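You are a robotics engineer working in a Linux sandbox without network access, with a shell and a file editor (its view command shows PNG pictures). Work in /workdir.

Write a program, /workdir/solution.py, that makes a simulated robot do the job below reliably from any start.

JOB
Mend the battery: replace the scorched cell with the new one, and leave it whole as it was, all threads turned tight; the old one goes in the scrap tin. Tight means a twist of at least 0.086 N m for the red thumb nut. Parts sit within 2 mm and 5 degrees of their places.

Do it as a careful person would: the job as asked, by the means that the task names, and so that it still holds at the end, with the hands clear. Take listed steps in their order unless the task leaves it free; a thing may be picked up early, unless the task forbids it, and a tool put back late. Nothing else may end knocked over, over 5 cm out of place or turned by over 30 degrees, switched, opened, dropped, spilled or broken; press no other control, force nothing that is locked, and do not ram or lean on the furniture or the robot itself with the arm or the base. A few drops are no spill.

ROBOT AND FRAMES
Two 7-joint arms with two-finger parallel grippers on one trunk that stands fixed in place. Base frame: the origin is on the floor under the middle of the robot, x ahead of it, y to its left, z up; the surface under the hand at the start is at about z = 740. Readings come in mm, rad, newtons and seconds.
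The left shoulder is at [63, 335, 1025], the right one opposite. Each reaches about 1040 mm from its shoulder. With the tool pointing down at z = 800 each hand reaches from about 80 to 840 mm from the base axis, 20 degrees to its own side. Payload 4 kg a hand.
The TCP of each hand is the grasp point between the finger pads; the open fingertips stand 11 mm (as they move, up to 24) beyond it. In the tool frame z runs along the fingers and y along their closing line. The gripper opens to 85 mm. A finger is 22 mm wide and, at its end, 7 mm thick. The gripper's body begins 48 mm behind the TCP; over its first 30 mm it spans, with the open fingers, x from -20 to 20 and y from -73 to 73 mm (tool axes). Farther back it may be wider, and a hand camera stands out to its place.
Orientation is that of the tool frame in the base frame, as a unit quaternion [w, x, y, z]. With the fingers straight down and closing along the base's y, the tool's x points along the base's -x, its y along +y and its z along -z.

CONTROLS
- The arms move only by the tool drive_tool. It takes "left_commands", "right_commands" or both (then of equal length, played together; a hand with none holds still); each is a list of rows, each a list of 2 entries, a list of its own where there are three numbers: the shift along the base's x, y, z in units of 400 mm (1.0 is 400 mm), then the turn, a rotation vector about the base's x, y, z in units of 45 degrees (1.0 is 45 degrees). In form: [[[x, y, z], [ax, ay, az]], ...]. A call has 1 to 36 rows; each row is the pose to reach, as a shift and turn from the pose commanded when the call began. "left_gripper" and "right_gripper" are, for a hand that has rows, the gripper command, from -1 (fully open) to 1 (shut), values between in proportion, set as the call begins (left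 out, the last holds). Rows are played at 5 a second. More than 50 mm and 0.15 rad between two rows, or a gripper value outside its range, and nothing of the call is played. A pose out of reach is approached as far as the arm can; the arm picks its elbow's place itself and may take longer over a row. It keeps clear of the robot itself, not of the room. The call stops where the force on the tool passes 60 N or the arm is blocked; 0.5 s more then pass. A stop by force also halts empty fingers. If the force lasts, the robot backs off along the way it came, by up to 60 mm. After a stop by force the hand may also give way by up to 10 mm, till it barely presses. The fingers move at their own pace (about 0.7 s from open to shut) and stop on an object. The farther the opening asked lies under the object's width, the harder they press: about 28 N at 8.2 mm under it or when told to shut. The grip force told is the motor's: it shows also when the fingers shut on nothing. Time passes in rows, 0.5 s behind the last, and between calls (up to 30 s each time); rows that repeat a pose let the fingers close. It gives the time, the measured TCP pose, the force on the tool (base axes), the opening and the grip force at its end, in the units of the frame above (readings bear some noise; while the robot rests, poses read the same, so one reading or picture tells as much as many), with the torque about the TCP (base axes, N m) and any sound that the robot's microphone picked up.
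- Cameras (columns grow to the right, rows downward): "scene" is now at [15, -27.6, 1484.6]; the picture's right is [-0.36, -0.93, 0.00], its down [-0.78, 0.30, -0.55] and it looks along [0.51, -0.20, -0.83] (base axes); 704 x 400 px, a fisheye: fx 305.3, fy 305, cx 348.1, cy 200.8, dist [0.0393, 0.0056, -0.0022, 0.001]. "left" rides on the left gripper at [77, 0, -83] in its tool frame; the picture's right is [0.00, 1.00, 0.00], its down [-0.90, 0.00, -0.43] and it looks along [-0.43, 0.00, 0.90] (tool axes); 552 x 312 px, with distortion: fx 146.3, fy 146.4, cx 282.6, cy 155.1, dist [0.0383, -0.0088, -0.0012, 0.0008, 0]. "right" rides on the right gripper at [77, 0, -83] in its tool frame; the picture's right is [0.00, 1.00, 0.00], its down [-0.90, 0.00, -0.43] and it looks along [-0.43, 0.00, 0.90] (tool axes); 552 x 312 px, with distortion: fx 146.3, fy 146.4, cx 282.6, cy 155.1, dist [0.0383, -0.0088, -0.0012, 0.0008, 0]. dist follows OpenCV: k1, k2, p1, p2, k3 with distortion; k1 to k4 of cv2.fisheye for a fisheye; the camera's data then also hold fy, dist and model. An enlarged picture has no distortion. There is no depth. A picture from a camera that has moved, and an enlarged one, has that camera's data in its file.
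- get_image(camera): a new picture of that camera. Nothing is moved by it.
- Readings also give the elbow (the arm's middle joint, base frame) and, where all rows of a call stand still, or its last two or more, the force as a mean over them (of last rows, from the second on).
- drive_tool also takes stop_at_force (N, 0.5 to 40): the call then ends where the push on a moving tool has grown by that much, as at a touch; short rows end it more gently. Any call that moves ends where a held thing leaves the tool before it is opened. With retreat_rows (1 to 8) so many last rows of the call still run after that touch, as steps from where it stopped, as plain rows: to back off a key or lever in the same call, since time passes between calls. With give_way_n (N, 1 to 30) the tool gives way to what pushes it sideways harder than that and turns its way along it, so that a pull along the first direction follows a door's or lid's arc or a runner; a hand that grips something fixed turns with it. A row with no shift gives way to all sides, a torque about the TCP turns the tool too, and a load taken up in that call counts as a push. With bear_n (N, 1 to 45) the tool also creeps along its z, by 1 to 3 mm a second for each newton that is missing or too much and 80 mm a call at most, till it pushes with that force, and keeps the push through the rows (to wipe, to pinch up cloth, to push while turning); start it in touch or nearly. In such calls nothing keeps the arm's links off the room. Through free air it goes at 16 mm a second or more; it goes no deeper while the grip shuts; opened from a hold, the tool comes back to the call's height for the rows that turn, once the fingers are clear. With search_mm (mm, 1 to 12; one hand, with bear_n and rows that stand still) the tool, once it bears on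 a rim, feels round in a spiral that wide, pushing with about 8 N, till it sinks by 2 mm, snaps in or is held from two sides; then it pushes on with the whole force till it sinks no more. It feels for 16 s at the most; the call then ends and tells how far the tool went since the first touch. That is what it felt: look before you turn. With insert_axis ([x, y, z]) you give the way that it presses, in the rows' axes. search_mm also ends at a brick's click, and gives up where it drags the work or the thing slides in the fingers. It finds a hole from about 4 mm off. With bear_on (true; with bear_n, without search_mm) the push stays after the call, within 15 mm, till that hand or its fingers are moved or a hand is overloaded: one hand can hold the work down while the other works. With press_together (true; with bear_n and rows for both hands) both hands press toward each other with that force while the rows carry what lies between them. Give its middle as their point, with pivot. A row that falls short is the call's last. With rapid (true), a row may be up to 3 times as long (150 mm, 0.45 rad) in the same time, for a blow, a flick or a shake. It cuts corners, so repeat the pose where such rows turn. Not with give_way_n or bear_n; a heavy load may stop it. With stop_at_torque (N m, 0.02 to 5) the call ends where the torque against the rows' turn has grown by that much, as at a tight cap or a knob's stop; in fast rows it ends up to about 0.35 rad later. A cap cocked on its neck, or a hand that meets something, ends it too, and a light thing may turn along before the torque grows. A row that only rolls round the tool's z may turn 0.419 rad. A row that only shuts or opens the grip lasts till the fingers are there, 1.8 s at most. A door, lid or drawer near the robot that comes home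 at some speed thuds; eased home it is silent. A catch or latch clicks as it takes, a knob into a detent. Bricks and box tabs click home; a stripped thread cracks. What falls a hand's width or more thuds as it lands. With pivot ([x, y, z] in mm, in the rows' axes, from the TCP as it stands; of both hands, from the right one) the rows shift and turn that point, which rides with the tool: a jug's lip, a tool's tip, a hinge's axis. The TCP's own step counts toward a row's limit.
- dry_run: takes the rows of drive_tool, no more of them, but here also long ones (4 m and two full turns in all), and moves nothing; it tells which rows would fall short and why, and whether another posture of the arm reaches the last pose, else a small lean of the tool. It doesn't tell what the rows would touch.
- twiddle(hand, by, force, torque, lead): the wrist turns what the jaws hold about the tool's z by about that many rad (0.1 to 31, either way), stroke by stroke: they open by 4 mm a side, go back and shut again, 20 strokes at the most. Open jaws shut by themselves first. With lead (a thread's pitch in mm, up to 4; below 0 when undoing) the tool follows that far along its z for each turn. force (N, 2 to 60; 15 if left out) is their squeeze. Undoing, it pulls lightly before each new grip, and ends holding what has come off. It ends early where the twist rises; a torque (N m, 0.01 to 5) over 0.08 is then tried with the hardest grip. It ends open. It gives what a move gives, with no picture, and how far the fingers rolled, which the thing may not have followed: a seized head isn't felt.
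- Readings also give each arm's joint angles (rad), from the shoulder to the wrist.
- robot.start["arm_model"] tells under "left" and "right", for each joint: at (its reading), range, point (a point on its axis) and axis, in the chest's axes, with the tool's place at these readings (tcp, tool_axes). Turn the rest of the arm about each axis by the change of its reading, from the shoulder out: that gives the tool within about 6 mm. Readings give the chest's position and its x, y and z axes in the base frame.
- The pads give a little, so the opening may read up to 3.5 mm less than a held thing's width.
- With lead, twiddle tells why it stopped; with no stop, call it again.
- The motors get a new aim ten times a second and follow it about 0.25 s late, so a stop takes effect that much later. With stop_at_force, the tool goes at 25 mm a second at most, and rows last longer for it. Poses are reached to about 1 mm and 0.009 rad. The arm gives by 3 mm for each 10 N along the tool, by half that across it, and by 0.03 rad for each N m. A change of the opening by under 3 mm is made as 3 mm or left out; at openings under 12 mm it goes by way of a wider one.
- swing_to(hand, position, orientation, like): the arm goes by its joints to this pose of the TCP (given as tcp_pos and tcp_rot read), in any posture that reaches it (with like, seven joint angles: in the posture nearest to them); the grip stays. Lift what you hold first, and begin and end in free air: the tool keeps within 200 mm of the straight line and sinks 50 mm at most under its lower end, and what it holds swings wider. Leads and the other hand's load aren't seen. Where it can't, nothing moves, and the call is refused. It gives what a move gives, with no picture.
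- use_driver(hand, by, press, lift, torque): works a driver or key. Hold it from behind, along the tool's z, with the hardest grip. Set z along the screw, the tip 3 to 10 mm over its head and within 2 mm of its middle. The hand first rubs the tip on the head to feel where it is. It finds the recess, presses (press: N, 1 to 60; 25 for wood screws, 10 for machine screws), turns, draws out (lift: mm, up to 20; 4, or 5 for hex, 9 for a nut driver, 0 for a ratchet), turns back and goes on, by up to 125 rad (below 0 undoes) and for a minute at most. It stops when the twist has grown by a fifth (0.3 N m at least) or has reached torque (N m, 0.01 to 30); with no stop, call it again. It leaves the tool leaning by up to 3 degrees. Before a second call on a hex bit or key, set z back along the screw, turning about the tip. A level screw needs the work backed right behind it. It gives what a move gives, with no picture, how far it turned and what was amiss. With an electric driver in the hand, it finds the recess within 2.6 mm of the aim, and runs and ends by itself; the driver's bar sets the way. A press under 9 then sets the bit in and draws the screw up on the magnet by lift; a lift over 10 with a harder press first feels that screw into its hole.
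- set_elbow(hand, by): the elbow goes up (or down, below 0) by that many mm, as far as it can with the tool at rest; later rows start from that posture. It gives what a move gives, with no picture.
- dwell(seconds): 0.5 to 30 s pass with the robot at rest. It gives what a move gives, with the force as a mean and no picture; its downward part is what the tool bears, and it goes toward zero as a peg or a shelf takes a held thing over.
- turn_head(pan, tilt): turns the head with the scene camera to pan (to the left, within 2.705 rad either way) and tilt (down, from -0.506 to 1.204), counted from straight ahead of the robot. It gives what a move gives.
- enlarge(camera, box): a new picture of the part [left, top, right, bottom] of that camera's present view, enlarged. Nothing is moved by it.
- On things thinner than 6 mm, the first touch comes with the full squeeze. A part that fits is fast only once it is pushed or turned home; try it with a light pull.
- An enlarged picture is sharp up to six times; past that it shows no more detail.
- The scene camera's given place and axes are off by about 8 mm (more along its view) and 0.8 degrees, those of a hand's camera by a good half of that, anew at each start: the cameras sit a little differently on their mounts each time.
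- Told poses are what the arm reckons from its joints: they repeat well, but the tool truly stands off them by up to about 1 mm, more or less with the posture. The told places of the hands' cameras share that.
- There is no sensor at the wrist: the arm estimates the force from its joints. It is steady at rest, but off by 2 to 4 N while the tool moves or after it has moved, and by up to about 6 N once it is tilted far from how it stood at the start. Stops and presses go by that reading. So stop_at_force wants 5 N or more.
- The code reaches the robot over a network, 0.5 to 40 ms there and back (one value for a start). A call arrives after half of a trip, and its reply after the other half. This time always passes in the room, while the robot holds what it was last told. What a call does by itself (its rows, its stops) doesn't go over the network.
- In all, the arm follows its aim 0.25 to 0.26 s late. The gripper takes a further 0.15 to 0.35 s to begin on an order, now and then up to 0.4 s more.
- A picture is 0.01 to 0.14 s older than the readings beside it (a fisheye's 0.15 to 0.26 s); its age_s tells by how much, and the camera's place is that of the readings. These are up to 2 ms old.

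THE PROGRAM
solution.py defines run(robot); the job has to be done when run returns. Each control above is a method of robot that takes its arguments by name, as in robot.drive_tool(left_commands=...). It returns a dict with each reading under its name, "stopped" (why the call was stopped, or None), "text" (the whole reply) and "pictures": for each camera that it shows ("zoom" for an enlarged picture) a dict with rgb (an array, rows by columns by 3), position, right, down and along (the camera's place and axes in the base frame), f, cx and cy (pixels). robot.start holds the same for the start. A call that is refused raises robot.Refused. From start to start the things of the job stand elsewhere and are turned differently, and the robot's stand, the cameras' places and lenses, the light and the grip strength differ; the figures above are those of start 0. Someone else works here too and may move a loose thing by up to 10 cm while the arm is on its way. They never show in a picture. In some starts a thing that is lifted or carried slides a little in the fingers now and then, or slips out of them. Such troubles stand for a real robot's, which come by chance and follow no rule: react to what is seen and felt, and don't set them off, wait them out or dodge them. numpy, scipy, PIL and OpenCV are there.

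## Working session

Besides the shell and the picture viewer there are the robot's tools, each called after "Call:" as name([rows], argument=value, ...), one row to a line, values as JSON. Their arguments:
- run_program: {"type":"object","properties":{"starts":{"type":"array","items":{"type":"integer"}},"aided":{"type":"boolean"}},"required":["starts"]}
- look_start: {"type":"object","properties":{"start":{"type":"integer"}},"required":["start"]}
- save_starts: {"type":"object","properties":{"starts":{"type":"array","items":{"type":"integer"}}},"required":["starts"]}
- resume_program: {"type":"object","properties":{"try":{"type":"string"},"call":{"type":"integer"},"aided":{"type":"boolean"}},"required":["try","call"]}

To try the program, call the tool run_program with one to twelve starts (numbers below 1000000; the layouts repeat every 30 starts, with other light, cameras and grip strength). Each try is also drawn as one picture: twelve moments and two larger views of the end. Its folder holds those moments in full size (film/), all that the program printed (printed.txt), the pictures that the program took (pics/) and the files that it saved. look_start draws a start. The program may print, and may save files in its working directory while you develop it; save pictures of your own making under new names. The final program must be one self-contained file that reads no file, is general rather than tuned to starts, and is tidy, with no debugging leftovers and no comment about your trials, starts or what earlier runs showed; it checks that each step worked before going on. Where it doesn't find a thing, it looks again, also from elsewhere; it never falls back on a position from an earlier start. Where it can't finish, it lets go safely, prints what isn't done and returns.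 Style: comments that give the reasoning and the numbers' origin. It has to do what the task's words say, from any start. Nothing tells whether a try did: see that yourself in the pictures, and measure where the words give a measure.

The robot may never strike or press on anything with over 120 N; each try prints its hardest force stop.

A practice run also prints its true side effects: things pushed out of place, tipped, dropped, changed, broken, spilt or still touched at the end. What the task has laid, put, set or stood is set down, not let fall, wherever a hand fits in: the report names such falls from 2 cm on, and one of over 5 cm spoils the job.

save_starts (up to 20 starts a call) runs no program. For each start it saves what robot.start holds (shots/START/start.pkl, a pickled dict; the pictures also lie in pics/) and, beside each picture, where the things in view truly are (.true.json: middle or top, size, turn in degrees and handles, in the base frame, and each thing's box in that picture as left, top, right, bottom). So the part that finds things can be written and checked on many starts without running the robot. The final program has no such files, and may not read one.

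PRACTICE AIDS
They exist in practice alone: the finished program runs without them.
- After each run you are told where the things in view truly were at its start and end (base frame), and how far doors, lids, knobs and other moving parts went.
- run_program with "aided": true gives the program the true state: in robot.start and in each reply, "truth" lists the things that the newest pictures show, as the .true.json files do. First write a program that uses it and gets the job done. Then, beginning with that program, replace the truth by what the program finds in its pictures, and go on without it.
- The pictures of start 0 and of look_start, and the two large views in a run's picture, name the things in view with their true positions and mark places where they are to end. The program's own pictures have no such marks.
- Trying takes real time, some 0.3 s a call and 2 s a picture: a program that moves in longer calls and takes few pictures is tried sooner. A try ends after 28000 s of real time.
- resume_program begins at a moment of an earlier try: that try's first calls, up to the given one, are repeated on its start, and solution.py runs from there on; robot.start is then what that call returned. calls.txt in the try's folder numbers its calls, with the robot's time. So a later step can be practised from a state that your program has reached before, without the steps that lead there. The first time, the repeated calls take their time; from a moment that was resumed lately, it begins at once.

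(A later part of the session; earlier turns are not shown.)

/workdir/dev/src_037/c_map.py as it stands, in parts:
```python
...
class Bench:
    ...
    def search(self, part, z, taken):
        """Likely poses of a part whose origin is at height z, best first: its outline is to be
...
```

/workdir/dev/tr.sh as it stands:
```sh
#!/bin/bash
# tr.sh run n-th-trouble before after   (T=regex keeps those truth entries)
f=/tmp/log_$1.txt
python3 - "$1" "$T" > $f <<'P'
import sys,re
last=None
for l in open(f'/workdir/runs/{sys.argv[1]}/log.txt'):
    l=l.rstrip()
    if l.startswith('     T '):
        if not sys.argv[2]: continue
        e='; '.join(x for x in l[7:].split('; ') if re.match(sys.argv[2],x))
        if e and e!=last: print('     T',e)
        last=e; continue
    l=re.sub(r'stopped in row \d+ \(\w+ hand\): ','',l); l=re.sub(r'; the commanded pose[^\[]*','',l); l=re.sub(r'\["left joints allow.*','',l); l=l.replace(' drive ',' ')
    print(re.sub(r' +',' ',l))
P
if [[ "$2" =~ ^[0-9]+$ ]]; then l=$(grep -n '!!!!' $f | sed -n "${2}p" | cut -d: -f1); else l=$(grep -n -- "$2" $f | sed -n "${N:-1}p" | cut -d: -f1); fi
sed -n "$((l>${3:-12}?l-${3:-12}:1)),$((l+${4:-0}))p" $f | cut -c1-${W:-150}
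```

Call:
run_program(starts=[140,148,149,150,151,152,153,154,155,156], aided=true)

```text
start 140: the program ran to its end; ended at 1154 s after 580 calls; force stops 0; side effects: none; picture: runs/037_start140/film.png
truly, at the start (base frame, mm): battery case middle [430.0, -407.0, 772.0], turned -95.0 degrees; battery case lid middle [430.0, -407.0, 797.0], turned -95.0 degrees; cell middle [449.0, -602.0, 759.0], turned 34.0 degrees; red thumb nut middle [436.0, -345.0, 793.0], turned -95.0 degrees; red thumb nut middle [425.0, -469.0, 793.0], turned -95.0 degrees; scrap tin top [592.0, -448.0, 754.0], turned 119.0 degrees; mailer right front ear middle [338.0, -60.0, 741.0], turned to -0.0 degrees (shut 90.0, open 0.0); green kit board middle [471.0, -451.0, 748.0], turned -91.0 degrees; mailer right outer wall middle [425.0, -70.0, 741.0], turned to -0.0 degrees (shut 90.0, open 0.0); mailer front wall middle [337.0, 50.0, 741.0], turned to 0.0 degrees (shut 90.0, open 0.0); mailer middle [425.0, 50.0, 741.0], turned -90.0 degrees; mailer right wall top middle [425.0, -105.0, 741.0], turned to 0.0 degrees (shut 90.0, open 0.0); label middle [525.0, -190.0, 816.0], turned -90.0 degrees; mailer right inner wall middle [425.0, -139.0, 741.0], turned to 0.0 degrees (shut 90.0, open 0.0); mailer right back ear middle [512.0, -60.0, 741.0], turned to 0.0 degrees (shut 90.0, open 0.0); mailer back wall middle [513.0, 50.0, 741.0], turned to -0.0 degrees (shut 90.0, open 0.0)
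truly, at the end (base frame, mm): battery case middle [428.0, -399.0, 772.0], turned -95.0 degrees; battery case lid middle [429.0, -398.0, 797.0], turned -96.0 degrees; cell middle [428.0, -399.0, 765.0], turned -95.0 degrees; red thumb nut middle [434.0, -337.0, 793.0], turned 2.0 degrees; red thumb nut middle [422.0, -460.0, 793.0], turned 66.0 degrees; scorched cell middle [590.0, -449.0, 763.0], turned -151.0 degrees; scrap tin top [590.0, -449.0, 754.0], turned 119.0 degrees; green kit board middle [471.0, -451.0, 748.0], turned -91.0 degrees; scrap tin middle [590.0, -449.0, 761.0], turned 119.0 degrees; mailer front wall middle [337.0, 50.0, 741.0], turned to 0.0 degrees (shut 90.0, open 0.0); mailer left front ear middle [338.0, 160.0, 741.0], turned to -0.0 degrees (shut 90.0, open 0.0); mailer middle [425.0, 50.0, 741.0], turned -90.0 degrees; mailer left outer wall middle [425.0, 170.0, 741.0], turned to -0.0 degrees (shut 90.0, open 0.0); label middle [525.0, -190.0, 816.0], turned -90.0 degrees; mailer left wall top middle [425.0, 205.0, 741.0], turned to 0.0 degrees (shut 90.0, open 0.0); battery leaflet middle [766.0, -425.0, 873.0], turned -89.0 degrees
truly, parts that move: mailer right front ear turns from 90 (shut) to 0 (open) degrees: -0 at the start, -0 to -0 on the way, -0 at the end; mailer right outer wall turns from 90 (shut) to 0 (open) degrees: -0 at the start, -0 to -0 on the way, -0 at the end; mailer front wall turns from 90 (shut) to 0 (open) degrees: 0 at the start, 0 to 0 on the way, 0 at the end; mailer right wall top turns from 90 (shut) to 0 (open) degrees: 0 at the start, 0 to 0 on the way, 0 at the end; mailer right inner wall turns from 90 (shut) to 0 (open) degrees: 0 at the start, 0 to 0 on the way, 0 at the end; mailer right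 back ear turns from 90 (shut) to 0 (open) degrees: 0 at the start, 0 to 0 on the way, 0 at the end; mailer back wall turns from 90 (shut) to 0 (open) degrees: -0 at the start, -0 to -0 on the way, -0 at the end; mailer left front ear turns from 90 (shut) to 0 (open) degrees: -0 at the start, -0 to -0 on the way, -0 at the end
The battery is mended.

start 148: the program ran to its end; ended at 1218 s after 606 calls; force stops 0; side effects: none; picture: runs/037_start148/film.png
truly, at the start (base frame, mm): battery case middle [425.0, -537.0, 772.0], turned -98.0 degrees; battery case lid middle [425.0, -537.0, 797.0], turned -98.0 degrees; cell middle [376.0, -397.0, 759.0], turned -51.0 degrees; red thumb nut middle [433.0, -475.0, 793.0], turned -98.0 degrees; red thumb nut middle [416.0, -598.0, 793.0], turned -98.0 degrees; scrap tin top [537.0, -481.0, 754.0], turned 100.0 degrees; label middle [475.0, -240.0, 816.0], turned -90.0 degrees; mailer right lid wing middle [550.0, -100.0, 741.0], turned to 0.0 degrees (shut 90.0, open 0.0); mailer lid middle [549.0, 0.0, 741.0], turned to -0.0 degrees (shut 90.0, open 0.0); mailer right back ear middle [462.0, -110.0, 741.0], turned to 0.0 degrees (shut 90.0, open 0.0); mailer back wall middle [463.0, 0.0, 741.0], turned to -0.0 degrees (shut 90.0, open 0.0); label feeder middle [536.0, -240.0, 777.0], turned -90.0 degrees; mailer tuck flap middle [632.0, 0.0, 741.0], turned to -0.0 degrees (shut 90.0, open 0.0); mailer leaflet middle [786.0, 0.0, 873.0], turned -90.0 degrees; scrap tin middle [537.0, -481.0, 761.0], turned 100.0 degrees; green kit board middle [435.0, -514.0, 748.0], turned -84.0 degrees
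truly, at the end (base frame, mm): battery case middle [426.0, -537.0, 772.0], turned -98.0 degrees; battery case lid middle [426.0, -537.0, 797.0], turned -98.0 degrees; cell middle [426.0, -537.0, 765.0], turned -98.0 degrees; red thumb nut middle [434.0, -476.0, 793.0], turned 69.0 degrees; red thumb nut middle [417.0, -599.0, 793.0], turned 49.0 degrees; scorched cell middle [537.0, -481.0, 763.0], turned -167.0 degrees; scrap tin top [536.0, -481.0, 754.0], turned 101.0 degrees; green kit board middle [435.0, -514.0, 748.0], turned -84.0 degrees; scrap tin middle [536.0, -481.0, 761.0], turned 101.0 degrees; mailer left outer wall middle [375.0, 120.0, 741.0], turned to -0.0 degrees (shut 90.0, open 0.0); mailer left wall top middle [375.0, 155.0, 741.0], turned to 0.0 degrees (shut 90.0, open 0.0); mailer left back ear middle [462.0, 110.0, 741.0], turned to 0.0 degrees (shut 90.0, open 0.0); mailer left front ear middle [288.0, 110.0, 741.0], turned to -0.0 degrees (shut 90.0, open 0.0); mailer left inner wall middle [375.0, 189.0, 741.0], turned to 0.0 degrees (shut 90.0, open 0.0); mailer middle [375.0, 0.0, 741.0], turned -90.0 degrees; label middle [475.0, -240.0, 816.0], turned -90.0 degrees
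truly, parts that move: mailer right lid wing turns from 90 (shut) to 0 (open) degrees: 0 at the start, 0 to 0 on the way, 0 at the end; mailer lid turns from 90 (shut) to 0 (open) degrees: -0 at the start, -0 to -0 on the way, -0 at the end; mailer right back ear turns from 90 (shut) to 0 (open) degrees: 0 at the start, 0 to 0 on the way, 0 at the end; mailer back wall turns from 90 (shut) to 0 (open) degrees: -0 at the start, -0 to -0 on the way, -0 at the end; mailer tuck flap turns from 90 (shut) to 0 (open) degrees: -0 at the start, -0 to -0 on the way, -0 at the end; mailer left outer wall turns from 90 (shut) to 0 (open) degrees: -0 at the start, -0 to -0 on the way, -0 at the end; mailer left wall top turns from 90 (shut) to 0 (open) degrees: 0 at the start, 0 to 0 on the way, 0 at the end; mailer left back ear turns from 90 (shut) to 0 (open) degrees: 0 at the start, 0 to 0 on the way, 0 at the end
take off the lid: it slipped out of the fingers
put the scorched cell in the tin: it slipped out of the fingers
The battery is mended.

start 149: the program ran to its end; ended at 1161 s after 573 calls; force stops 0; side effects: none; picture: runs/037_start149/film.png
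truly, at the start (base frame, mm): battery case middle [413.0, -532.0, 772.0], turned -78.0 degrees; battery case lid middle [413.0, -532.0, 797.0], turned -78.0 degrees; cell middle [558.0, -383.0, 759.0], turned 176.0 degrees; red thumb nut middle [401.0, -471.0, 793.0], turned -78.0 degrees; red thumb nut middle [426.0, -593.0, 793.0], turned -78.0 degrees; scrap tin top [536.0, -515.0, 754.0], turned 175.0 degrees; scrap tin middle [536.0, -515.0, 761.0], turned 175.0 degrees; label middle [475.0, -190.0, 816.0], turned -90.0 degrees; green kit board middle [431.0, -479.0, 748.0], turned -85.0 degrees; mailer right outer wall middle [375.0, -70.0, 741.0], turned to -0.0 degrees (shut 90.0, open 0.0); mailer middle [375.0, 50.0, 741.0], turned -90.0 degrees; mailer right wall top middle [375.0, -105.0, 741.0], turned to 0.0 degrees (shut 90.0, open 0.0); mailer right back ear middle [462.0, -60.0, 741.0], turned to 0.0 degrees (shut 90.0, open 0.0); mailer right front ear middle [288.0, -60.0, 741.0], turned to -0.0 degrees (shut 90.0, open 0.0); mailer back wall middle [463.0, 50.0, 741.0], turned to -0.0 degrees (shut 90.0, open 0.0); mailer front wall middle [287.0, 50.0, 741.0], turned to 0.0 degrees (shut 90.0, open 0.0)
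truly, at the end (base frame, mm): battery case middle [406.0, -532.0, 772.0], turned -81.0 degrees; battery case lid middle [405.0, -533.0, 797.0], turned -81.0 degrees; cell middle [406.0, -532.0, 765.0], turned -81.0 degrees; red thumb nut middle [396.0, -471.0, 793.0], turned 63.0 degrees; red thumb nut middle [416.0, -593.0, 793.0], turned 80.0 degrees; scorched cell middle [535.0, -518.0, 763.0], turned -95.0 degrees; scrap tin top [535.0, -517.0, 754.0], turned 175.0 degrees; green kit board middle [431.0, -479.0, 748.0], turned -85.0 degrees; scrap tin middle [535.0, -517.0, 761.0], turned 175.0 degrees; mailer middle [375.0, 50.0, 741.0], turned -90.0 degrees; mailer left outer wall middle [375.0, 170.0, 741.0], turned to -0.0 degrees (shut 90.0, open 0.0); mailer front wall middle [287.0, 50.0, 741.0], turned to 0.0 degrees (shut 90.0, open 0.0); mailer back wall middle [463.0, 50.0, 741.0], turned to -0.0 degrees (shut 90.0, open 0.0); mailer left wall top middle [375.0, 205.0, 741.0], turned to 0.0 degrees (shut 90.0, open 0.0); mailer left back ear middle [462.0, 160.0, 741.0], turned to 0.0 degrees (shut 90.0, open 0.0); mailer left front ear middle [288.0, 160.0, 741.0], turned to -0.0 degrees (shut 90.0, open 0.0)
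truly, parts that move: mailer right outer wall turns from 90 (shut) to 0 (open) degrees: -0 at the start, -0 to -0 on the way, -0 at the end; mailer right wall top turns from 90 (shut) to 0 (open) degrees: 0 at the start, 0 to 0 on the way, 0 at the end; mailer right back ear turns from 90 (shut) to 0 (open) degrees: 0 at the start, 0 to 0 on the way, 0 at the end; mailer right front ear turns from 90 (shut) to 0 (open) degrees: -0 at the start, -0 to -0 on the way, -0 at the end; mailer back wall turns from 90 (shut) to 0 (open) degrees: -0 at the start, -0 to -0 on the way, -0 at the end; mailer front wall turns from 90 (shut) to 0 (open) degrees: 0 at the start, 0 to 0 on the way, 0 at the end; mailer left outer wall turns from 90 (shut) to 0 (open) degrees: -0 at the start, -0 to -0 on the way, -0 at the end; mailer left wall top turns from 90 (shut) to 0 (open) degrees: 0 at the start, 0 to 0 on the way, 0 at the end
The battery is mended.

start 150: the program ran to its end; ended at 1129 s after 554 calls; force stops 0; side effects: none; picture: runs/037_start150/film.png
truly, at the start (base frame, mm): battery case middle [400.0, -468.0, 772.0], turned -85.0 degrees; battery case lid middle [400.0, -468.0, 797.0], turned -85.0 degrees; cell middle [535.0, -355.0, 759.0], turned 88.0 degrees; red thumb nut middle [395.0, -406.0, 793.0], turned -85.0 degrees; red thumb nut middle [406.0, -530.0, 793.0], turned -85.0 degrees; scrap tin top [516.0, -570.0, 754.0], turned -133.0 degrees; mailer right front ear middle [338.0, -60.0, 741.0], turned to -0.0 degrees (shut 90.0, open 0.0); mailer right outer wall middle [425.0, -70.0, 741.0], turned to -0.0 degrees (shut 90.0, open 0.0); mailer front wall middle [337.0, 50.0, 741.0], turned to 0.0 degrees (shut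 90.0, open 0.0); mailer middle [425.0, 50.0, 741.0], turned -90.0 degrees; mailer right wall top middle [425.0, -105.0, 741.0], turned to 0.0 degrees (shut 90.0, open 0.0); mailer right inner wall middle [425.0, -139.0, 741.0], turned to 0.0 degrees (shut 90.0, open 0.0); mailer right back ear middle [512.0, -60.0, 741.0], turned to 0.0 degrees (shut 90.0, open 0.0); label middle [525.0, -190.0, 816.0], turned -90.0 degrees; mailer back wall middle [513.0, 50.0, 741.0], turned to -0.0 degrees (shut 90.0, open 0.0); mailer left front ear middle [338.0, 160.0, 741.0], turned to -0.0 degrees (shut 90.0, open 0.0)
truly, at the end (base frame, mm): battery case middle [407.0, -469.0, 772.0], turned -85.0 degrees; battery case lid middle [407.0, -469.0, 797.0], turned -85.0 degrees; cell middle [407.0, -469.0, 765.0], turned -85.0 degrees; red thumb nut middle [402.0, -407.0, 793.0], turned 72.0 degrees; red thumb nut middle [412.0, -531.0, 793.0], turned 56.0 degrees; scorched cell middle [528.0, -581.0, 763.0], turned -44.0 degrees; scrap tin top [517.0, -570.0, 754.0], turned -133.0 degrees; green kit board middle [464.0, -460.0, 748.0], turned -98.0 degrees; scrap tin middle [517.0, -570.0, 761.0], turned -133.0 degrees; mailer front wall middle [337.0, 50.0, 741.0], turned to 0.0 degrees (shut 90.0, open 0.0); mailer middle [425.0, 50.0, 741.0], turned -90.0 degrees; mailer left front ear middle [338.0, 160.0, 741.0], turned to -0.0 degrees (shut 90.0, open 0.0); mailer left outer wall middle [425.0, 170.0, 741.0], turned to -0.0 degrees (shut 90.0, open 0.0); mailer left wall top middle [425.0, 205.0, 741.0], turned to 0.0 degrees (shut 90.0, open 0.0); label middle [525.0, -190.0, 816.0], turned -90.0 degrees; mailer back wall middle [513.0, 50.0, 741.0], turned to -0.0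 degrees (shut 90.0, open 0.0)
truly, parts that move: mailer right front ear turns from 90 (shut) to 0 (open) degrees: -0 at the start, -0 to -0 on the way, -0 at the end; mailer right outer wall turns from 90 (shut) to 0 (open) degrees: -0 at the start, -0 to -0 on the way, -0 at the end; mailer front wall turns from 90 (shut) to 0 (open) degrees: 0 at the start, 0 to 0 on the way, 0 at the end; mailer right wall top turns from 90 (shut) to 0 (open) degrees: 0 at the start, 0 to 0 on the way, 0 at the end; mailer right inner wall turns from 90 (shut) to 0 (open) degrees: 0 at the start, 0 to 0 on the way, 0 at the end; mailer right back ear turns from 90 (shut) to 0 (open) degrees: 0 at the start, 0 to 0 on the way, 0 at the end; mailer back wall turns from 90 (shut) to 0 (open) degrees: -0 at the start, -0 to -0 on the way, -0 at the end; mailer left front ear turns from 90 (shut) to 0 (open) degrees: -0 at the start, -0 to -0 on the way, -0 at the end
The battery is mended.

start 151: the program ran to its end; ended at 1147 s after 573 calls; force stops 0; side effects: none; picture: runs/037_start151/film.png
truly, at the start (base frame, mm): battery case middle [404.0, -343.0, 772.0], turned -77.0 degrees; battery case lid middle [404.0, -343.0, 797.0], turned -77.0 degrees; cell middle [545.0, -385.0, 759.0], turned -144.0 degrees; red thumb nut middle [390.0, -282.0, 793.0], turned -77.0 degrees; red thumb nut middle [417.0, -403.0, 793.0], turned -77.0 degrees; scrap tin top [389.0, -548.0, 754.0], turned -42.0 degrees; label middle [475.0, -140.0, 816.0], turned -90.0 degrees; scrap tin middle [389.0, -548.0, 761.0], turned -42.0 degrees; mailer right outer wall middle [375.0, -20.0, 741.0], turned to -0.0 degrees (shut 90.0, open 0.0); mailer right wall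 top middle [375.0, -55.0, 741.0], turned to 0.0 degrees (shut 90.0, open 0.0); mailer right inner wall middle [375.0, -89.0, 741.0], turned to 0.0 degrees (shut 90.0, open 0.0); mailer right back ear middle [462.0, -10.0, 741.0], turned to 0.0 degrees (shut 90.0, open 0.0); mailer right front ear middle [288.0, -10.0, 741.0], turned to -0.0 degrees (shut 90.0, open 0.0); mailer middle [375.0, 100.0, 741.0], turned -90.0 degrees; microcontroller middle [375.0, -162.0, 748.0], turned -4.0 degrees; label feeder middle [536.0, -140.0, 777.0], turned -90.0 degrees
truly, at the end (base frame, mm): battery case middle [391.0, -346.0, 772.0], turned -78.0 degrees; battery case lid middle [391.0, -345.0, 797.0], turned -78.0 degrees; cell middle [391.0, -346.0, 765.0], turned -78.0 degrees; red thumb nut middle [378.0, -285.0, 793.0], turned 67.0 degrees; red thumb nut middle [405.0, -406.0, 793.0], turned 74.0 degrees; scorched cell middle [390.0, -549.0, 763.0], turned -132.0 degrees; scrap tin top [389.0, -548.0, 754.0], turned -42.0 degrees; green kit board middle [424.0, -421.0, 748.0], turned -102.0 degrees; scrap tin middle [389.0, -548.0, 761.0], turned -42.0 degrees; mailer middle [375.0, 100.0, 741.0], turned -90.0 degrees; mailer front wall middle [287.0, 100.0, 741.0], turned to 0.0 degrees (shut 90.0, open 0.0); mailer back wall middle [463.0, 100.0, 741.0], turned to -0.0 degrees (shut 90.0, open 0.0); mailer right outer wall middle [375.0, -20.0, 741.0], turned to -0.0 degrees (shut 90.0, open 0.0); mailer left outer wall middle [375.0, 220.0, 741.0], turned to -0.0 degrees (shut 90.0, open 0.0); mailer right back ear middle [462.0, -10.0, 741.0], turned to 0.0 degrees (shut 90.0, open 0.0); mailer right front ear middle [288.0, -10.0, 741.0], turned to -0.0 degrees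 (shut 90.0, open 0.0)
truly, parts that move: mailer right outer wall turns from 90 (shut) to 0 (open) degrees: -0 at the start, -0 to -0 on the way, -0 at the end; mailer right wall top turns from 90 (shut) to 0 (open) degrees: 0 at the start, 0 to 0 on the way, 0 at the end; mailer right inner wall turns from 90 (shut) to 0 (open) degrees: 0 at the start, 0 to 0 on the way, 0 at the end; mailer right back ear turns from 90 (shut) to 0 (open) degrees: 0 at the start, 0 to 0 on the way, 0 at the end; mailer right front ear turns from 90 (shut) to 0 (open) degrees: -0 at the start, -0 to -0 on the way, -0 at the end; mailer front wall turns from 90 (shut) to 0 (open) degrees: 0 at the start, 0 to 0 on the way, 0 at the end; mailer back wall turns from 90 (shut) to 0 (open) degrees: -0 at the start, -0 to -0 on the way, -0 at the end; mailer left outer wall turns from 90 (shut) to 0 (open) degrees: -0 at the start, -0 to -0 on the way, -0 at the end
The battery is mended.

start 152: the program ran to its end; ended at 1224 s after 616 calls; force stops 0; side effects: none; picture: runs/037_start152/film.png
truly, at the start (base frame, mm): battery case middle [418.0, -406.0, 772.0], turned -102.0 degrees; battery case lid middle [418.0, -406.0, 797.0], turned -102.0 degrees; cell middle [574.0, -406.0, 759.0], turned -19.0 degrees; red thumb nut middle [431.0, -345.0, 793.0], turned -102.0 degrees; red thumb nut middle [405.0, -466.0, 793.0], turned -102.0 degrees; scrap tin top [411.0, -618.0, 754.0], turned -74.0 degrees; scrap tin middle [411.0, -618.0, 761.0], turned -74.0 degrees; green kit board middle [439.0, -479.0, 748.0], turned -91.0 degrees; label middle [475.0, -190.0, 816.0], turned -90.0 degrees; label feeder middle [536.0, -190.0, 777.0], turned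 -90.0 degrees; mailer right back ear middle [462.0, -60.0, 741.0], turned to 0.0 degrees (shut 90.0, open 0.0); mailer right outer wall middle [375.0, -70.0, 741.0], turned to -0.0 degrees (shut 90.0, open 0.0); mailer right wall top middle [375.0, -105.0, 741.0], turned to 0.0 degrees (shut 90.0, open 0.0); mailer right lid wing middle [550.0, -50.0, 741.0], turned to 0.0 degrees (shut 90.0, open 0.0); mailer right inner wall middle [375.0, -139.0, 741.0], turned to 0.0 degrees (shut 90.0, open 0.0); mailer back wall middle [463.0, 50.0, 741.0], turned to -0.0 degrees (shut 90.0, open 0.0)
truly, at the end (base frame, mm): battery case middle [405.0, -410.0, 772.0], turned -107.0 degrees; battery case lid middle [404.0, -411.0, 797.0], turned -107.0 degrees; cell middle [405.0, -410.0, 765.0], turned -107.0 degrees; red thumb nut middle [423.0, -351.0, 793.0], turned 50.0 degrees; red thumb nut middle [387.0, -470.0, 793.0], turned 30.0 degrees; scorched cell middle [409.0, -619.0, 763.0], turned 16.0 degrees; scrap tin top [409.0, -619.0, 754.0], turned -75.0 degrees; green kit board middle [439.0, -479.0, 748.0], turned -91.0 degrees; scrap tin middle [409.0, -619.0, 761.0], turned -75.0 degrees; mailer middle [375.0, 50.0, 741.0], turned -90.0 degrees; mailer left outer wall middle [375.0, 170.0, 741.0], turned to -0.0 degrees (shut 90.0, open 0.0); mailer back wall middle [463.0, 50.0, 741.0], turned to -0.0 degrees (shut 90.0, open 0.0); mailer front wall middle [287.0, 50.0, 741.0], turned to 0.0 degrees (shut 90.0, open 0.0); mailer left wall top middle [375.0, 205.0, 741.0], turned to 0.0 degrees (shut 90.0, open 0.0); mailer left back ear middle [462.0, 160.0, 741.0], turned to 0.0 degrees (shut 90.0, open 0.0); mailer left front ear middle [288.0, 160.0, 741.0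], turned to -0.0 degrees (shut 90.0, open 0.0)
truly, parts that move: mailer right back ear turns from 90 (shut) to 0 (open) degrees: 0 at the start, 0 to 0 on the way, 0 at the end; mailer right outer wall turns from 90 (shut) to 0 (open) degrees: -0 at the start, -0 to -0 on the way, -0 at the end; mailer right wall top turns from 90 (shut) to 0 (open) degrees: 0 at the start, 0 to 0 on the way, 0 at the end; mailer right lid wing turns from 90 (shut) to 0 (open) degrees: 0 at the start, 0 to 0 on the way, 0 at the end; mailer right inner wall turns from 90 (shut) to 0 (open) degrees: 0 at the start, 0 to 0 on the way, 0 at the end; mailer back wall turns from 90 (shut) to 0 (open) degrees: -0 at the start, -0 to -0 on the way, -0 at the end; mailer left outer wall turns from 90 (shut) to 0 (open) degrees: -0 at the start, -0 to -0 on the way, -0 at the end; mailer front wall turns from 90 (shut) to 0 (open) degrees: 0 at the start, 0 to 0 on the way, 0 at the end
The battery is mended.

start 153: the program ran to its end; ended at 1133 s after 553 calls; force stops 0; side effects: none; picture: runs/037_start153/film.png
truly, at the start (base frame, mm): battery case middle [462.0, -509.0, 772.0], turned -86.0 degrees; battery case lid middle [462.0, -509.0, 797.0], turned -86.0 degrees; cell middle [528.0, -358.0, 759.0], turned -127.0 degrees; red thumb nut middle [458.0, -448.0, 793.0], turned -86.0 degrees; red thumb nut middle [466.0, -571.0, 793.0], turned -86.0 degrees; scrap tin top [583.0, -601.0, 754.0], turned 115.0 degrees; green kit board middle [522.0, -506.0, 748.0], turned -92.0 degrees; scrap tin middle [583.0, -601.0, 761.0], turned 115.0 degrees; mailer back wall middle [563.0, 0.0, 741.0], turned to -0.0 degrees (shut 90.0, open 0.0); mailer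 middle [475.0, 0.0, 741.0], turned -90.0 degrees; mailer lid middle [649.0, 0.0, 741.0], turned to -0.0 degrees (shut 90.0, open 0.0); mailer right back ear middle [562.0, -110.0, 741.0], turned to 0.0 degrees (shut 90.0, open 0.0); label middle [575.0, -240.0, 816.0], turned -90.0 degrees; mailer left back ear middle [562.0, 110.0, 741.0], turned to 0.0 degrees (shut 90.0, open 0.0); mailer right outer wall middle [475.0, -120.0, 741.0], turned to -0.0 degrees (shut 90.0, open 0.0); mailer left outer wall middle [475.0, 120.0, 741.0], turned to -0.0 degrees (shut 90.0, open 0.0)
truly, at the end (base frame, mm): battery case middle [462.0, -509.0, 772.0], turned -88.0 degrees; battery case lid middle [462.0, -509.0, 797.0], turned -88.0 degrees; cell middle [462.0, -509.0, 765.0], turned -88.0 degrees; red thumb nut middle [459.0, -447.0, 793.0], turned 70.0 degrees; red thumb nut middle [464.0, -571.0, 793.0], turned 55.0 degrees; scorched cell middle [597.0, -596.0, 763.0], turned 26.0 degrees; scrap tin top [583.0, -601.0, 754.0], turned 115.0 degrees; green kit board middle [522.0, -506.0, 748.0], turned -92.0 degrees; scrap tin middle [583.0, -601.0, 761.0], turned 115.0 degrees; mailer left front ear middle [388.0, 110.0, 741.0], turned to -0.0 degrees (shut 90.0, open 0.0); mailer front wall middle [387.0, 0.0, 741.0], turned to 0.0 degrees (shut 90.0, open 0.0); mailer left outer wall middle [475.0, 120.0, 741.0], turned to -0.0 degrees (shut 90.0, open 0.0); mailer left wall top middle [475.0, 155.0, 741.0], turned to 0.0 degrees (shut 90.0, open 0.0); label middle [575.0, -240.0, 816.0], turned -90.0 degrees; mailer left inner wall middle [475.0, 189.0, 741.0], turned to 0.0 degrees (shut 90.0, open 0.0); mailer middle [475.0, 0.0, 741.0], turned -90.0 degrees
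truly, parts that move: mailer back wall turns from 90 (shut) to 0 (open) degrees: -0 at the start, -0 to -0 on the way, -0 at the end; mailer lid turns from 90 (shut) to 0 (open) degrees: -0 at the start, -0 to -0 on the way, -0 at the end; mailer right back ear turns from 90 (shut) to 0 (open) degrees: 0 at the start, 0 to 0 on the way, 0 at the end; mailer left back ear turns from 90 (shut) to 0 (open) degrees: 0 at the start, 0 to 0 on the way, 0 at the end; mailer right outer wall turns from 90 (shut) to 0 (open) degrees: -0 at the start, -0 to -0 on the way, -0 at the end; mailer left outer wall turns from 90 (shut) to 0 (open) degrees: -0 at the start, -0 to -0 on the way, -0 at the end; mailer left front ear turns from 90 (shut) to 0 (open) degrees: -0 at the start, -0 to -0 on the way, -0 at the end; mailer front wall turns from 90 (shut) to 0 (open) degrees: 0 at the start, 0 to 0 on the way, 0 at the end
The battery is mended.

start 154: the program ran to its end; ended at 1241 s after 631 calls; force stops 0; side effects: none; picture: runs/037_start154/film.png
truly, at the start (base frame, mm): battery case middle [403.0, -557.0, 772.0], turned -94.0 degrees; battery case lid middle [403.0, -557.0, 797.0], turned -94.0 degrees; cell middle [403.0, -423.0, 759.0], turned -161.0 degrees; red thumb nut middle [408.0, -496.0, 793.0], turned -94.0 degrees; red thumb nut middle [399.0, -619.0, 793.0], turned -94.0 degrees; scrap tin top [559.0, -525.0, 754.0], turned -156.0 degrees; mailer right front ear middle [338.0, -60.0, 741.0], turned to -0.0 degrees (shut 90.0, open 0.0); mailer right outer wall middle [425.0, -70.0, 741.0], turned to -0.0 degrees (shut 90.0, open 0.0); green kit board middle [438.0, -475.0, 748.0], turned -92.0 degrees; label middle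 [525.0, -190.0, 816.0], turned -90.0 degrees; mailer right wall top middle [425.0, -105.0, 741.0], turned to 0.0 degrees (shut 90.0, open 0.0); mailer front wall middle [337.0, 50.0, 741.0], turned to 0.0 degrees (shut 90.0, open 0.0); mailer right inner wall middle [425.0, -139.0, 741.0], turned to 0.0 degrees (shut 90.0, open 0.0); mailer middle [425.0, 50.0, 741.0], turned -90.0 degrees; mailer right back ear middle [512.0, -60.0, 741.0], turned to 0.0 degrees (shut 90.0, open 0.0); microcontroller middle [425.0, -212.0, 748.0], turned -4.0 degrees
truly, at the end (base frame, mm): battery case middle [404.0, -550.0, 772.0], turned -97.0 degrees; battery case lid middle [405.0, -550.0, 797.0], turned -97.0 degrees; cell middle [404.0, -550.0, 765.0], turned -96.0 degrees; red thumb nut middle [412.0, -488.0, 793.0], turned 89.0 degrees; red thumb nut middle [397.0, -611.0, 793.0], turned 96.0 degrees; scorched cell middle [557.0, -524.0, 763.0], turned -66.0 degrees; scrap tin top [558.0, -524.0, 754.0], turned -156.0 degrees; green kit board middle [438.0, -475.0, 748.0], turned -92.0 degrees; scrap tin middle [558.0, -524.0, 761.0], turned -156.0 degrees; mailer front wall middle [337.0, 50.0, 741.0], turned to 0.0 degrees (shut 90.0, open 0.0); mailer middle [425.0, 50.0, 741.0], turned -90.0 degrees; mailer left front ear middle [338.0, 160.0, 741.0], turned to -0.0 degrees (shut 90.0, open 0.0); mailer left outer wall middle [425.0, 170.0, 741.0], turned to -0.0 degrees (shut 90.0, open 0.0); mailer left wall top middle [425.0, 205.0, 741.0], turned to 0.0 degrees (shut 90.0, open 0.0); mailer back wall middle [513.0, 50.0, 741.0], turned to -0.0 degrees (shut 90.0, open 0.0); mailer left inner wall middle [425.0, 239.0, 741.0], turned to 0.0 degrees (shut 90.0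, open 0.0)
truly, parts that move: mailer right front ear turns from 90 (shut) to 0 (open) degrees: -0 at the start, -0 to -0 on the way, -0 at the end; mailer right outer wall turns from 90 (shut) to 0 (open) degrees: -0 at the start, -0 to -0 on the way, -0 at the end; mailer right wall top turns from 90 (shut) to 0 (open) degrees: 0 at the start, 0 to 0 on the way, 0 at the end; mailer front wall turns from 90 (shut) to 0 (open) degrees: 0 at the start, 0 to 0 on the way, 0 at the end; mailer right inner wall turns from 90 (shut) to 0 (open) degrees: 0 at the start, 0 to 0 on the way, 0 at the end; mailer right back ear turns from 90 (shut) to 0 (open) degrees: 0 at the start, 0 to 0 on the way, 0 at the end; mailer left front ear turns from 90 (shut) to 0 (open) degrees: -0 at the start, -0 to -0 on the way, -0 at the end; mailer left outer wall turns from 90 (shut) to 0 (open) degrees: -0 at the start, -0 to -0 on the way, -0 at the end
The battery is mended.

start 155: the program ran to its end; ended at 1155 s after 573 calls; force stops 0; side effects: none; picture: runs/037_start155/film.png
truly, at the start (base frame, mm): battery case middle [368.0, -444.0, 772.0], turned -78.0 degrees; battery case lid middle [368.0, -444.0, 797.0], turned -78.0 degrees; cell middle [556.0, -339.0, 759.0], turned -88.0 degrees; red thumb nut middle [356.0, -384.0, 793.0], turned -78.0 degrees; red thumb nut middle [381.0, -505.0, 793.0], turned -78.0 degrees; scrap tin top [424.0, -608.0, 754.0], turned -83.0 degrees; label middle [475.0, -190.0, 816.0], turned -90.0 degrees; mailer right outer wall middle [375.0, -70.0, 741.0], turned to -0.0 degrees (shut 90.0, open 0.0); mailer right wall top middle [375.0, -105.0, 741.0], turned to 0.0 degrees (shut 90.0, open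 0.0); mailer right front ear middle [288.0, -60.0, 741.0], turned to -0.0 degrees (shut 90.0, open 0.0); mailer right inner wall middle [375.0, -139.0, 741.0], turned to 0.0 degrees (shut 90.0, open 0.0); mailer right back ear middle [462.0, -60.0, 741.0], turned to 0.0 degrees (shut 90.0, open 0.0); mailer middle [375.0, 50.0, 741.0], turned -90.0 degrees; scrap tin middle [424.0, -608.0, 761.0], turned -83.0 degrees; mailer front wall middle [287.0, 50.0, 741.0], turned to 0.0 degrees (shut 90.0, open 0.0); mailer back wall middle [463.0, 50.0, 741.0], turned to -0.0 degrees (shut 90.0, open 0.0)
truly, at the end (base frame, mm): battery case middle [368.0, -456.0, 772.0], turned -81.0 degrees; battery case lid middle [368.0, -457.0, 797.0], turned -81.0 degrees; cell middle [368.0, -456.0, 765.0], turned -81.0 degrees; red thumb nut middle [358.0, -395.0, 793.0], turned 66.0 degrees; red thumb nut middle [378.0, -517.0, 793.0], turned 71.0 degrees; scorched cell middle [432.0, -607.0, 763.0], turned 9.0 degrees; scrap tin top [424.0, -608.0, 754.0], turned -82.0 degrees; green kit board middle [423.0, -471.0, 748.0], turned -94.0 degrees; scrap tin middle [424.0, -608.0, 761.0], turned -82.0 degrees; mailer middle [375.0, 50.0, 741.0], turned -90.0 degrees; mailer left outer wall middle [375.0, 170.0, 741.0], turned to -0.0 degrees (shut 90.0, open 0.0); mailer back wall middle [463.0, 50.0, 741.0], turned to -0.0 degrees (shut 90.0, open 0.0); mailer front wall middle [287.0, 50.0, 741.0], turned to 0.0 degrees (shut 90.0, open 0.0); mailer left wall top middle [375.0, 205.0, 741.0], turned to 0.0 degrees (shut 90.0, open 0.0); mailer left back ear middle [462.0, 160.0, 741.0], turned to 0.0 degrees (shut 90.0, open 0.0); mailer left front ear middle [288.0, 160.0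, 741.0], turned to -0.0 degrees (shut 90.0, open 0.0)
truly, parts that move: mailer right outer wall turns from 90 (shut) to 0 (open) degrees: -0 at the start, -0 to -0 on the way, -0 at the end; mailer right wall top turns from 90 (shut) to 0 (open) degrees: 0 at the start, 0 to 0 on the way, 0 at the end; mailer right front ear turns from 90 (shut) to 0 (open) degrees: -0 at the start, -0 to -0 on the way, -0 at the end; mailer right inner wall turns from 90 (shut) to 0 (open) degrees: 0 at the start, 0 to 0 on the way, 0 at the end; mailer right back ear turns from 90 (shut) to 0 (open) degrees: 0 at the start, 0 to 0 on the way, 0 at the end; mailer front wall turns from 90 (shut) to 0 (open) degrees: 0 at the start, 0 to 0 on the way, 0 at the end; mailer back wall turns from 90 (shut) to 0 (open) degrees: -0 at the start, -0 to -0 on the way, -0 at the end; mailer left outer wall turns from 90 (shut) to 0 (open) degrees: -0 at the start, -0 to -0 on the way, -0 at the end
The battery is mended.

start 156: the program ran to its end; ended at 1133 s after 555 calls; force stops 0; side effects: none; picture: runs/037_start156/film.png
truly, at the start (base frame, mm): battery case middle [472.0, -565.0, 772.0], turned -82.0 degrees; battery case lid middle [472.0, -565.0, 797.0], turned -82.0 degrees; cell middle [518.0, -412.0, 759.0], turned -176.0 degrees; red thumb nut middle [464.0, -503.0, 793.0], turned -82.0 degrees; red thumb nut middle [480.0, -626.0, 793.0], turned -82.0 degrees; scrap tin top [623.0, -598.0, 754.0], turned 91.0 degrees; green kit board middle [525.0, -527.0, 748.0], turned -99.0 degrees; scrap tin middle [623.0, -598.0, 761.0], turned 91.0 degrees; mailer front wall middle [387.0, 0.0, 741.0], turned to 0.0 degrees (shut 90.0, open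 0.0); mailer right front ear middle [388.0, -110.0, 741.0], turned to -0.0 degrees (shut 90.0, open 0.0); mailer middle [475.0, 0.0, 741.0], turned -90.0 degrees; mailer left front ear middle [388.0, 110.0, 741.0], turned to -0.0 degrees (shut 90.0, open 0.0); mailer right outer wall middle [475.0, -120.0, 741.0], turned to -0.0 degrees (shut 90.0, open 0.0); battery leaflet middle [835.0, -530.0, 873.0], turned -88.0 degrees; label middle [575.0, -240.0, 816.0], turned -90.0 degrees; mailer right wall top middle [475.0, -155.0, 741.0], turned to 0.0 degrees (shut 90.0, open 0.0)
truly, at the end (base frame, mm): battery case middle [478.0, -566.0, 772.0], turned -84.0 degrees; battery case lid middle [479.0, -567.0, 797.0], turned -84.0 degrees; cell middle [478.0, -566.0, 765.0], turned -84.0 degrees; red thumb nut middle [472.0, -505.0, 793.0], turned 64.0 degrees; red thumb nut middle [485.0, -628.0, 793.0], turned 52.0 degrees; scorched cell middle [622.0, -599.0, 763.0], turned -178.0 degrees; scrap tin top [622.0, -599.0, 754.0], turned 91.0 degrees; green kit board middle [525.0, -527.0, 748.0], turned -99.0 degrees; scrap tin middle [622.0, -599.0, 761.0], turned 91.0 degrees; mailer left front ear middle [388.0, 110.0, 741.0], turned to -0.0 degrees (shut 90.0, open 0.0); mailer front wall middle [387.0, 0.0, 741.0], turned to 0.0 degrees (shut 90.0, open 0.0); mailer left outer wall middle [475.0, 120.0, 741.0], turned to -0.0 degrees (shut 90.0, open 0.0); mailer left wall top middle [475.0, 155.0, 741.0], turned to 0.0 degrees (shut 90.0, open 0.0); mailer left inner wall middle [475.0, 189.0, 741.0], turned to 0.0 degrees (shut 90.0, open 0.0); mailer middle [475.0, 0.0, 741.0], turned -90.0 degrees; label middle [575.0, -240.0, 816.0], turned -90.0 degrees
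truly, parts that move: mailer front wall turns from 90 (shut) to 0 (open) degrees: 0 at the start, 0 to 0 on the way, 0 at the end; mailer right front ear turns from 90 (shut) to 0 (open) degrees: -0 at the start, -0 to -0 on the way, -0 at the end; mailer left front ear turns from 90 (shut) to 0 (open) degrees: -0 at the start, -0 to -0 on the way, -0 at the end; mailer right outer wall turns from 90 (shut) to 0 (open) degrees: -0 at the start, -0 to -0 on the way, -0 at the end; mailer right wall top turns from 90 (shut) to 0 (open) degrees: 0 at the start, 0 to 0 on the way, 0 at the end; mailer left outer wall turns from 90 (shut) to 0 (open) degrees: -0 at the start, -0 to -0 on the way, -0 at the end; mailer left wall top turns from 90 (shut) to 0 (open) degrees: 0 at the start, 0 to 0 on the way, 0 at the end; mailer left inner wall turns from 90 (shut) to 0 (open) degrees: 0 at the start, 0 to 0 on the way, 0 at the end
The battery is mended.
```

```bash
cd /workdir && cat > dev/near.py <<'E'
import re,sys,glob
for f in sorted(glob.glob('/workdir/runs/%s/log.txt'%sys.argv[1])):
    out=[];step=None;cnt={}
    def flush():
        base={'survey':1,'lower':1,'thread_holds':1,'pick':1,'put_down':1}
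        x=['%s*%d'%(k,n) for k,n in cnt.items() if n>base.get(k,0)]
        if x: out.append('[%s: %s]'%(step,' '.join(x)))
        cnt.clear()
    for l in open(f):
        if l.startswith('===='): flush(); step=l.split()[1]
        m=re.match(r'  > (survey|lower|thread_holds|pick|put_down)\b',l)
        if m: cnt[m.group(1)]=cnt.get(m.group(1),0)+1
        m=re.match(r' +fit (.*?) \[(.*?)\].* q(\S+)',l)
        if m and m.group(1) not in('board','stud') and step!='0' and float(m.group(3))<0.55: out.append('%s@%s=%s'%(m.group(1).split()[-1],m.group(2).replace(' ',''),m.group(3)))
        if 'REFUSED' in l: out.append('REFUSED')
        if 'TROUBLE' in l: out.append('!!'+l.split(None,3)[3].strip()[-40:])
        m=re.search(r'F \[ *(\S+) +(\S+) +(\S+) *\]',l)
        if m and sum(float(x)**2 for x in m.groups())>28**2: out.append('F%s@%s'%(m.groups(),l.split()[0]))
    flush(); print(f.split('/')[-2][-3:],' '.join(out))
E
python3 dev/near.py '037*'; python3 dev/near.py '036*' | grep -v '^140'
```

```text
140 [7: pick*2 lower*2] nut@415=0.00
148 !!lower it slipped out of the fingers [4: survey*2 pick*2 put_down*2 lower*2] !!pick it slipped out of the fingers nut@513=0.44 nut@517=0.23
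149 [7: pick*2 lower*2]
150 
151 [7: pick*2 lower*2]
152 [7: survey*4 pick*2 lower*5]
153 nut@477=0.45
154 
155 [7: pick*2 lower*2]
156 
133 tin@306=0.52 !!pick something is in the fingers' way lid@382=0.14
139 tin@272=0.50 tin@292=0.43 tin@302=0.51 [7: pick*2 lower*2] nut@416=0.00 !! left nut is no longer where it was seen nut@420=0.00
141 tin@25=0.50 tin@274=0.50 tin@294=0.51 tin@305=0.52
142 tin@25=0.39 tin@271=0.34 tin@291=0.53 tin@301=0.35 cell@314=0.42 !!pick something is in the fingers' way bar@355=0.49 bar@357=0.53
143 tin@291=0.49
144 tin@272=0.41 tin@302=0.53 nut@477=0.00 !!right nut is no longer where it was seen nut@481=0.00 lid@508=0.39 !!lds the lid does not show beside the nut
145 tin@25=0.51 tin@303=0.49 !!pick it slipped out of the fingers [7: pick*2 lower*2]
146 tin@293=0.50
147 cell@28=0.46 tin@294=0.54 [7: pick*2 lower*2]
```

```bash
cd /workdir && grep -E '====' runs/037_start154/log.txt | awk '{print $2, $(NF-2)}' | tr '\n' ' '; echo; T='xxx' W=125 dev/tr.sh 037_start152 '==== 7' 0 95 | grep -v -E 'set_e|fit board' | cut -c1-110
```

```text
0 1 1 19 2 29 3 129 4 276 5 296 6 316 7 349 8 390 9 414 10 439 11 520 12 627 13 630 
==== 7 fit the new cell attempt 0 call 303 t 527.3
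 > survey
 304 530s r 439.2 -381.5 1020.3 y89.8 t0.2 w85.3 F [ 1. 0.3 -0.1] j7 -78 ey -326
 306 532s r 438.2 -521.6 1019.8 y89.9 t0.3 w85.3 F [ 1.5 -0.4 -0.1] j7 -56 ey -359
 > find new cell
 308 537s r 573.4 -405.0 856.1 y-109.2 t0.2 w40.3 F [ 0.2 -0.3 1.1] j7 69 ey -421
 fit new cell [309] 571.6 -406.3 758.3 y70.8 t1.3 d [-1. 1.3 0. ] q0.88
 310 538s r 507.4 -382.2 855.9 y-109.4 t0.4 w40.3 F [0.6 0.1 1.5] j7 66 ey -406
 fit new cell [309, 311] 571.8 -405.6 759.8 y70.8 t0.4 d [0.6 0. 1.4] q0.85
 < find 572.0 -404.9 759.8 y70.8 t0.4
 > pick new cell 572.0 -404.9 759.8 y70.8 t0.4 572.0 -404.9 771.9 y160.8 t0.4 65.0
 312 542s r 571.4 -404.5 855.5 y161.1 t0.3 w73.1 F [ 0.9 -0.2 0.6] j7 -6 ey -352
 313 545s r 572.5 -405.1 781.8 y160.7 t0.3 w73.1 F [ 0.6 -1.7 0.1] j7 -6 ey -357 g9.0
 314 547s r 572.1 -404.8 772.4 y160.7 t0.3 w73.1 F [ 1.6 -0.7 -0.3] j7 -6 ey -357 g9.0
 fit new cell [315] 571.2 -406.4 759.8 y70.8 t0.4 d [-1.7 0.3 -0. ] q0.96
 316 549s r 572.1 -405.0 772.8 y160.7 t0.5 w64.7 F [ 1.1 -0.4 -0.3] j7 -6 ey -357
 317 552s r 572.4 -405.2 796.4 y160.7 t0.5 w64.7 F [ 0.1 -1.5 -0.5] j7 -6 ey -356
 318 553s r 572.7 -404.8 856.4 y160.7 t0.5 w64.7 F [ 0.8 -1. -0.8] j7 -6 ey -352
 > parking new cell -0.1 0.0 13.0 y89.9 t0.1
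 < parking 330.0 -580.0 759.0 y-101.6 t0.0
 > put_down 330.0 -580.0 759.0 y-101.6 t0.0
 > lower 330.0 -580.0 759.0 y-101.6 t0.0
 319 558s r 340.4 -572.7 855.9 y-3.6 t0.3 w64.7 F [ 1.1 0.8 -0.5] j7 -107 ey -349
 320 559s r 329.2 -579.8 855.4 y-11.3 t0.3 w64.7 F [ 0.5 -0.8 0.9] j7 -110 ey -354
 322 564s r 330.0 -580.1 784.2 y-11.7 t0.4 w64.7 F [ 0.5 -1.1 0.1] j7 -120 ey -440 g9.0
 323 565s r 329.9 -580.1 781.1 y-11.7 t0.3 w64.7 F [ 1.4 -1. 1.1] j7 -120 ey -439 g9.0
 324 566s r 330.1 -580.3 779.5 y-11.7 t0.3 w64.7 F [ 0.5 -1.4 4.6] j7 -121 ey -442 g9.0
 325 568s r 330.0 -580.2 779.5 y-11.6 t0.3 w64.7 F [ 0.7 -0.7 2.4] j7 -121 ey -442 g9.0 STOP force
 > check_grasp
 grasp [-0.1 0. 13. ] [ 0.1 -0. -90.1]
 < lower 7.452825880044543
 off [ 0. -0.2 7.5]
 > survey
 326 569s r 329.7 -579.8 855.6 y-11.6 t0.3 w64.7 F [ 1.8 -1.3 -0.3] j7 -128 ey -396
 327 572s r 399.0 -330.6 900.7 y90.2 t0.5 w64.7 F [-0.1 -1.4 -0.9] j7 -87 ey -327
 329 574s r 397.7 -421.0 899.8 y90.0 t0.4 w64.7 F [ 1.8 -1.3 -0.3] j7 -72 ey -356
 331 575s r 399.2 -519.8 899.0 y90.0 t0.3 w64.7 F [ 0.3 -0.4 0.7] j7 -56 ey -393
 > find scrap tin
 333 578s r 408.1 -620.6 856.6 y14.8 t0.3 w64.7 F [ 0.7 -0.6 -0.3] j7 -107 ey -423
 fit scrap tin [334] 409.0 -619.5 750.0 y-76.2 t0.0 d [-0.4 0.7 0. ] q0.72
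 < find 409.0 -619.5 750.0 y-76.2 t0.0
 > parking new cell -0.1 0.0 13.0 y89.9 t0.1
 < parking 332.0 -576.0 759.0 y-101.6 t0.0
 > lower 332.0 -576.0 759.0 y-101.6 t0.0
 335 580s r 331.9 -575.4 855.8 y-11.7 t0.1 w64.7 F [ 0.6 -1.2 0.1] j7 -125 ey -387
 336 584s r 331.7 -575.5 784.1 y-11.8 t0.2 w64.7 F [ 3.2 -0.1 -0.6] j7 -117 ey -427 g9.0
 337 585s r 332.5 -576.8 781.0 y-11.7 t0.2 w64.7 F [ 2.1 0. -1.3] j7 -116 ey -429 g9.0
 338 586s r 332.0 -575.8 779.2 y-11.8 t0.0 w64.7 F [ 2.1 -1.1 2.3] j7 -116 ey -430 g9.0
 339 587s r 331.3 -575.8 779.3 y-11.6 t0.1 w64.7 F [ 1.7 -0.5 0.2] j7 -116 ey -429 g9.0 STOP force
 > check_grasp
 grasp [-0.1 0. 13. ] [ 0.1 -0. -90.1]
 < lower 7.25310094953511
 off [-0.6 0.2 7.3]
 > survey
 340 588s r 331.6 -575.2 856.0 y-11.6 t0.1 w64.7 F [ 1.2 -0.6 0.2] j7 -125 ey -383
 341 592s r 477.0 -328.3 899.6 y90.2 t0.2 w64.7 F [ 1.6 -1.6 -0.3] j7 -84 ey -310
 343 593s r 476.6 -418.3 900.2 y90.0 t0.1 w64.7 F [ 0.1 0.2 -0.7] j7 -72 ey -349
 345 594s r 476.9 -517.7 899.6 y90.0 t0.2 w64.7 F [ 1.3 0.3 -0.3] j7 -59 ey -392
 > find scrap tin
 347 598s r 408.2 -619.3 856.3 y14.9 t0.3 w64.7 F [ 1.1 -0.1 0.1] j7 -104 ey -414
 fit scrap tin [348] 408.9 -619.6 750.0 y-76.2 t0.0 d [ 0.1 -0.1 0. ] q0.77
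 < find 408.9 -619.6 750.0 y-76.2 t0.0
 > parking new cell -0.1 0.0 13.0 y89.9 t0.1
 < parking 324.0 -578.0 759.0 y-86.6 t0.0
 > lower 324.0 -578.0 759.0 y-86.6 t0.0
 349 599s r 324.5 -577.5 856.2 y3.4 t0.3 w64.7 F [ 1.4 -0.7 0.5] j7 -110 ey -390
 350 603s r 324.3 -578.3 783.8 y3.4 t0.1 w64.7 F [ 0.9 -1.9 1.1] j7 -101 ey -432 g9.0
 351 604s r 323.4 -577.8 781.5 y2.9 t0.2 w64.7 F [ 1.1 -0.9 0.2] j7 -101 ey -434 g9.0
 352 605s r 323.6 -577.8 779.5 y3.4 t0.4 w64.7 F [-0.7 0.7 5. ] j7 -101 ey -435 g9.0
 353 606s r 323.7 -577.7 779.6 y3.6 t0.4 w64.7 F [ 0.7 -0.3 2. ] j7 -101 ey -435 g9.0 STOP force
 > check_grasp
 grasp [-0.1 0. 13. ] [ 0.1 -0. -90.1]
 < lower 7.552941931615692
 off [-0.3 0.4 7.6]
 > survey
 354 608s r 324.4 -578.8 855.7 y3.6 t0.4 w64.7 F [ 1.8 -0.2 -0.1] j7 -109 ey -389
 355 611s r 438.4 -328.3 899.4 y89.7 t0.4 w64.7 F [ 1.5 0.2 -0.9] j7 -83 ey -309
 357 612s r 438.9 -419.2 900.6 y90.2 t0.1 w64.7 F [-0.4 -0.5 -0.2] j7 -69 ey -339
 359 613s r 438.2 -518.6 899.3 y90.2 t0.1 w64.7 F [1.2 0.1 0.2] j7 -55 ey -383
 > find scrap tin
 361 617s r 409.3 -619.2 856.6 y15.1 t0.2 w64.7 F [1.9 0.3 0. ] j7 -102 ey -408
 fit scrap tin [362] 407.7 -619.9 750.0 y-74.7 t0.0 d [-0.1 -1.2 0. ] q0.67
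 < find 407.7 -619.9 750.0 y-74.7 t0.0
 > parking new cell -0.1 0.0 13.0 y89.9 t0.1
 < parking 332.0 -576.0 759.0 y-101.6 t0.0
 > lower 332.0 -576.0 759.0 y-101.6 t0.0
 363 618s r 331.9 -575.5 855.9 y-12.0 t0.4 w64.7 F [ 1.4 -0.5 -0.5] j7 -121 ey -371
 364 622s r 332.1 -576.5 783.5 y-11.5 t0.2 w64.7 F [ 2. -0.3 -0.1] j7 -111 ey -413 g9.0
 365 623s r 332.1 -576.6 781.2 y-11.5 t0.2 w64.7 F [ 1.4 -0.9 0.1] j7 -111 ey -414 g9.0
 366 624s r 331.8 -575.9 779.2 y-11.9 t0.2 w64.7 F [ 1.1 -0.4 3.7] j7 -111 ey -415 g9.0
 367 626s r 331.5 -575.8 779.3 y-11.9 t0.2 w64.7 F [0.6 0.1 3. ] j7 -110 ey -416 g9.0 STOP force
```

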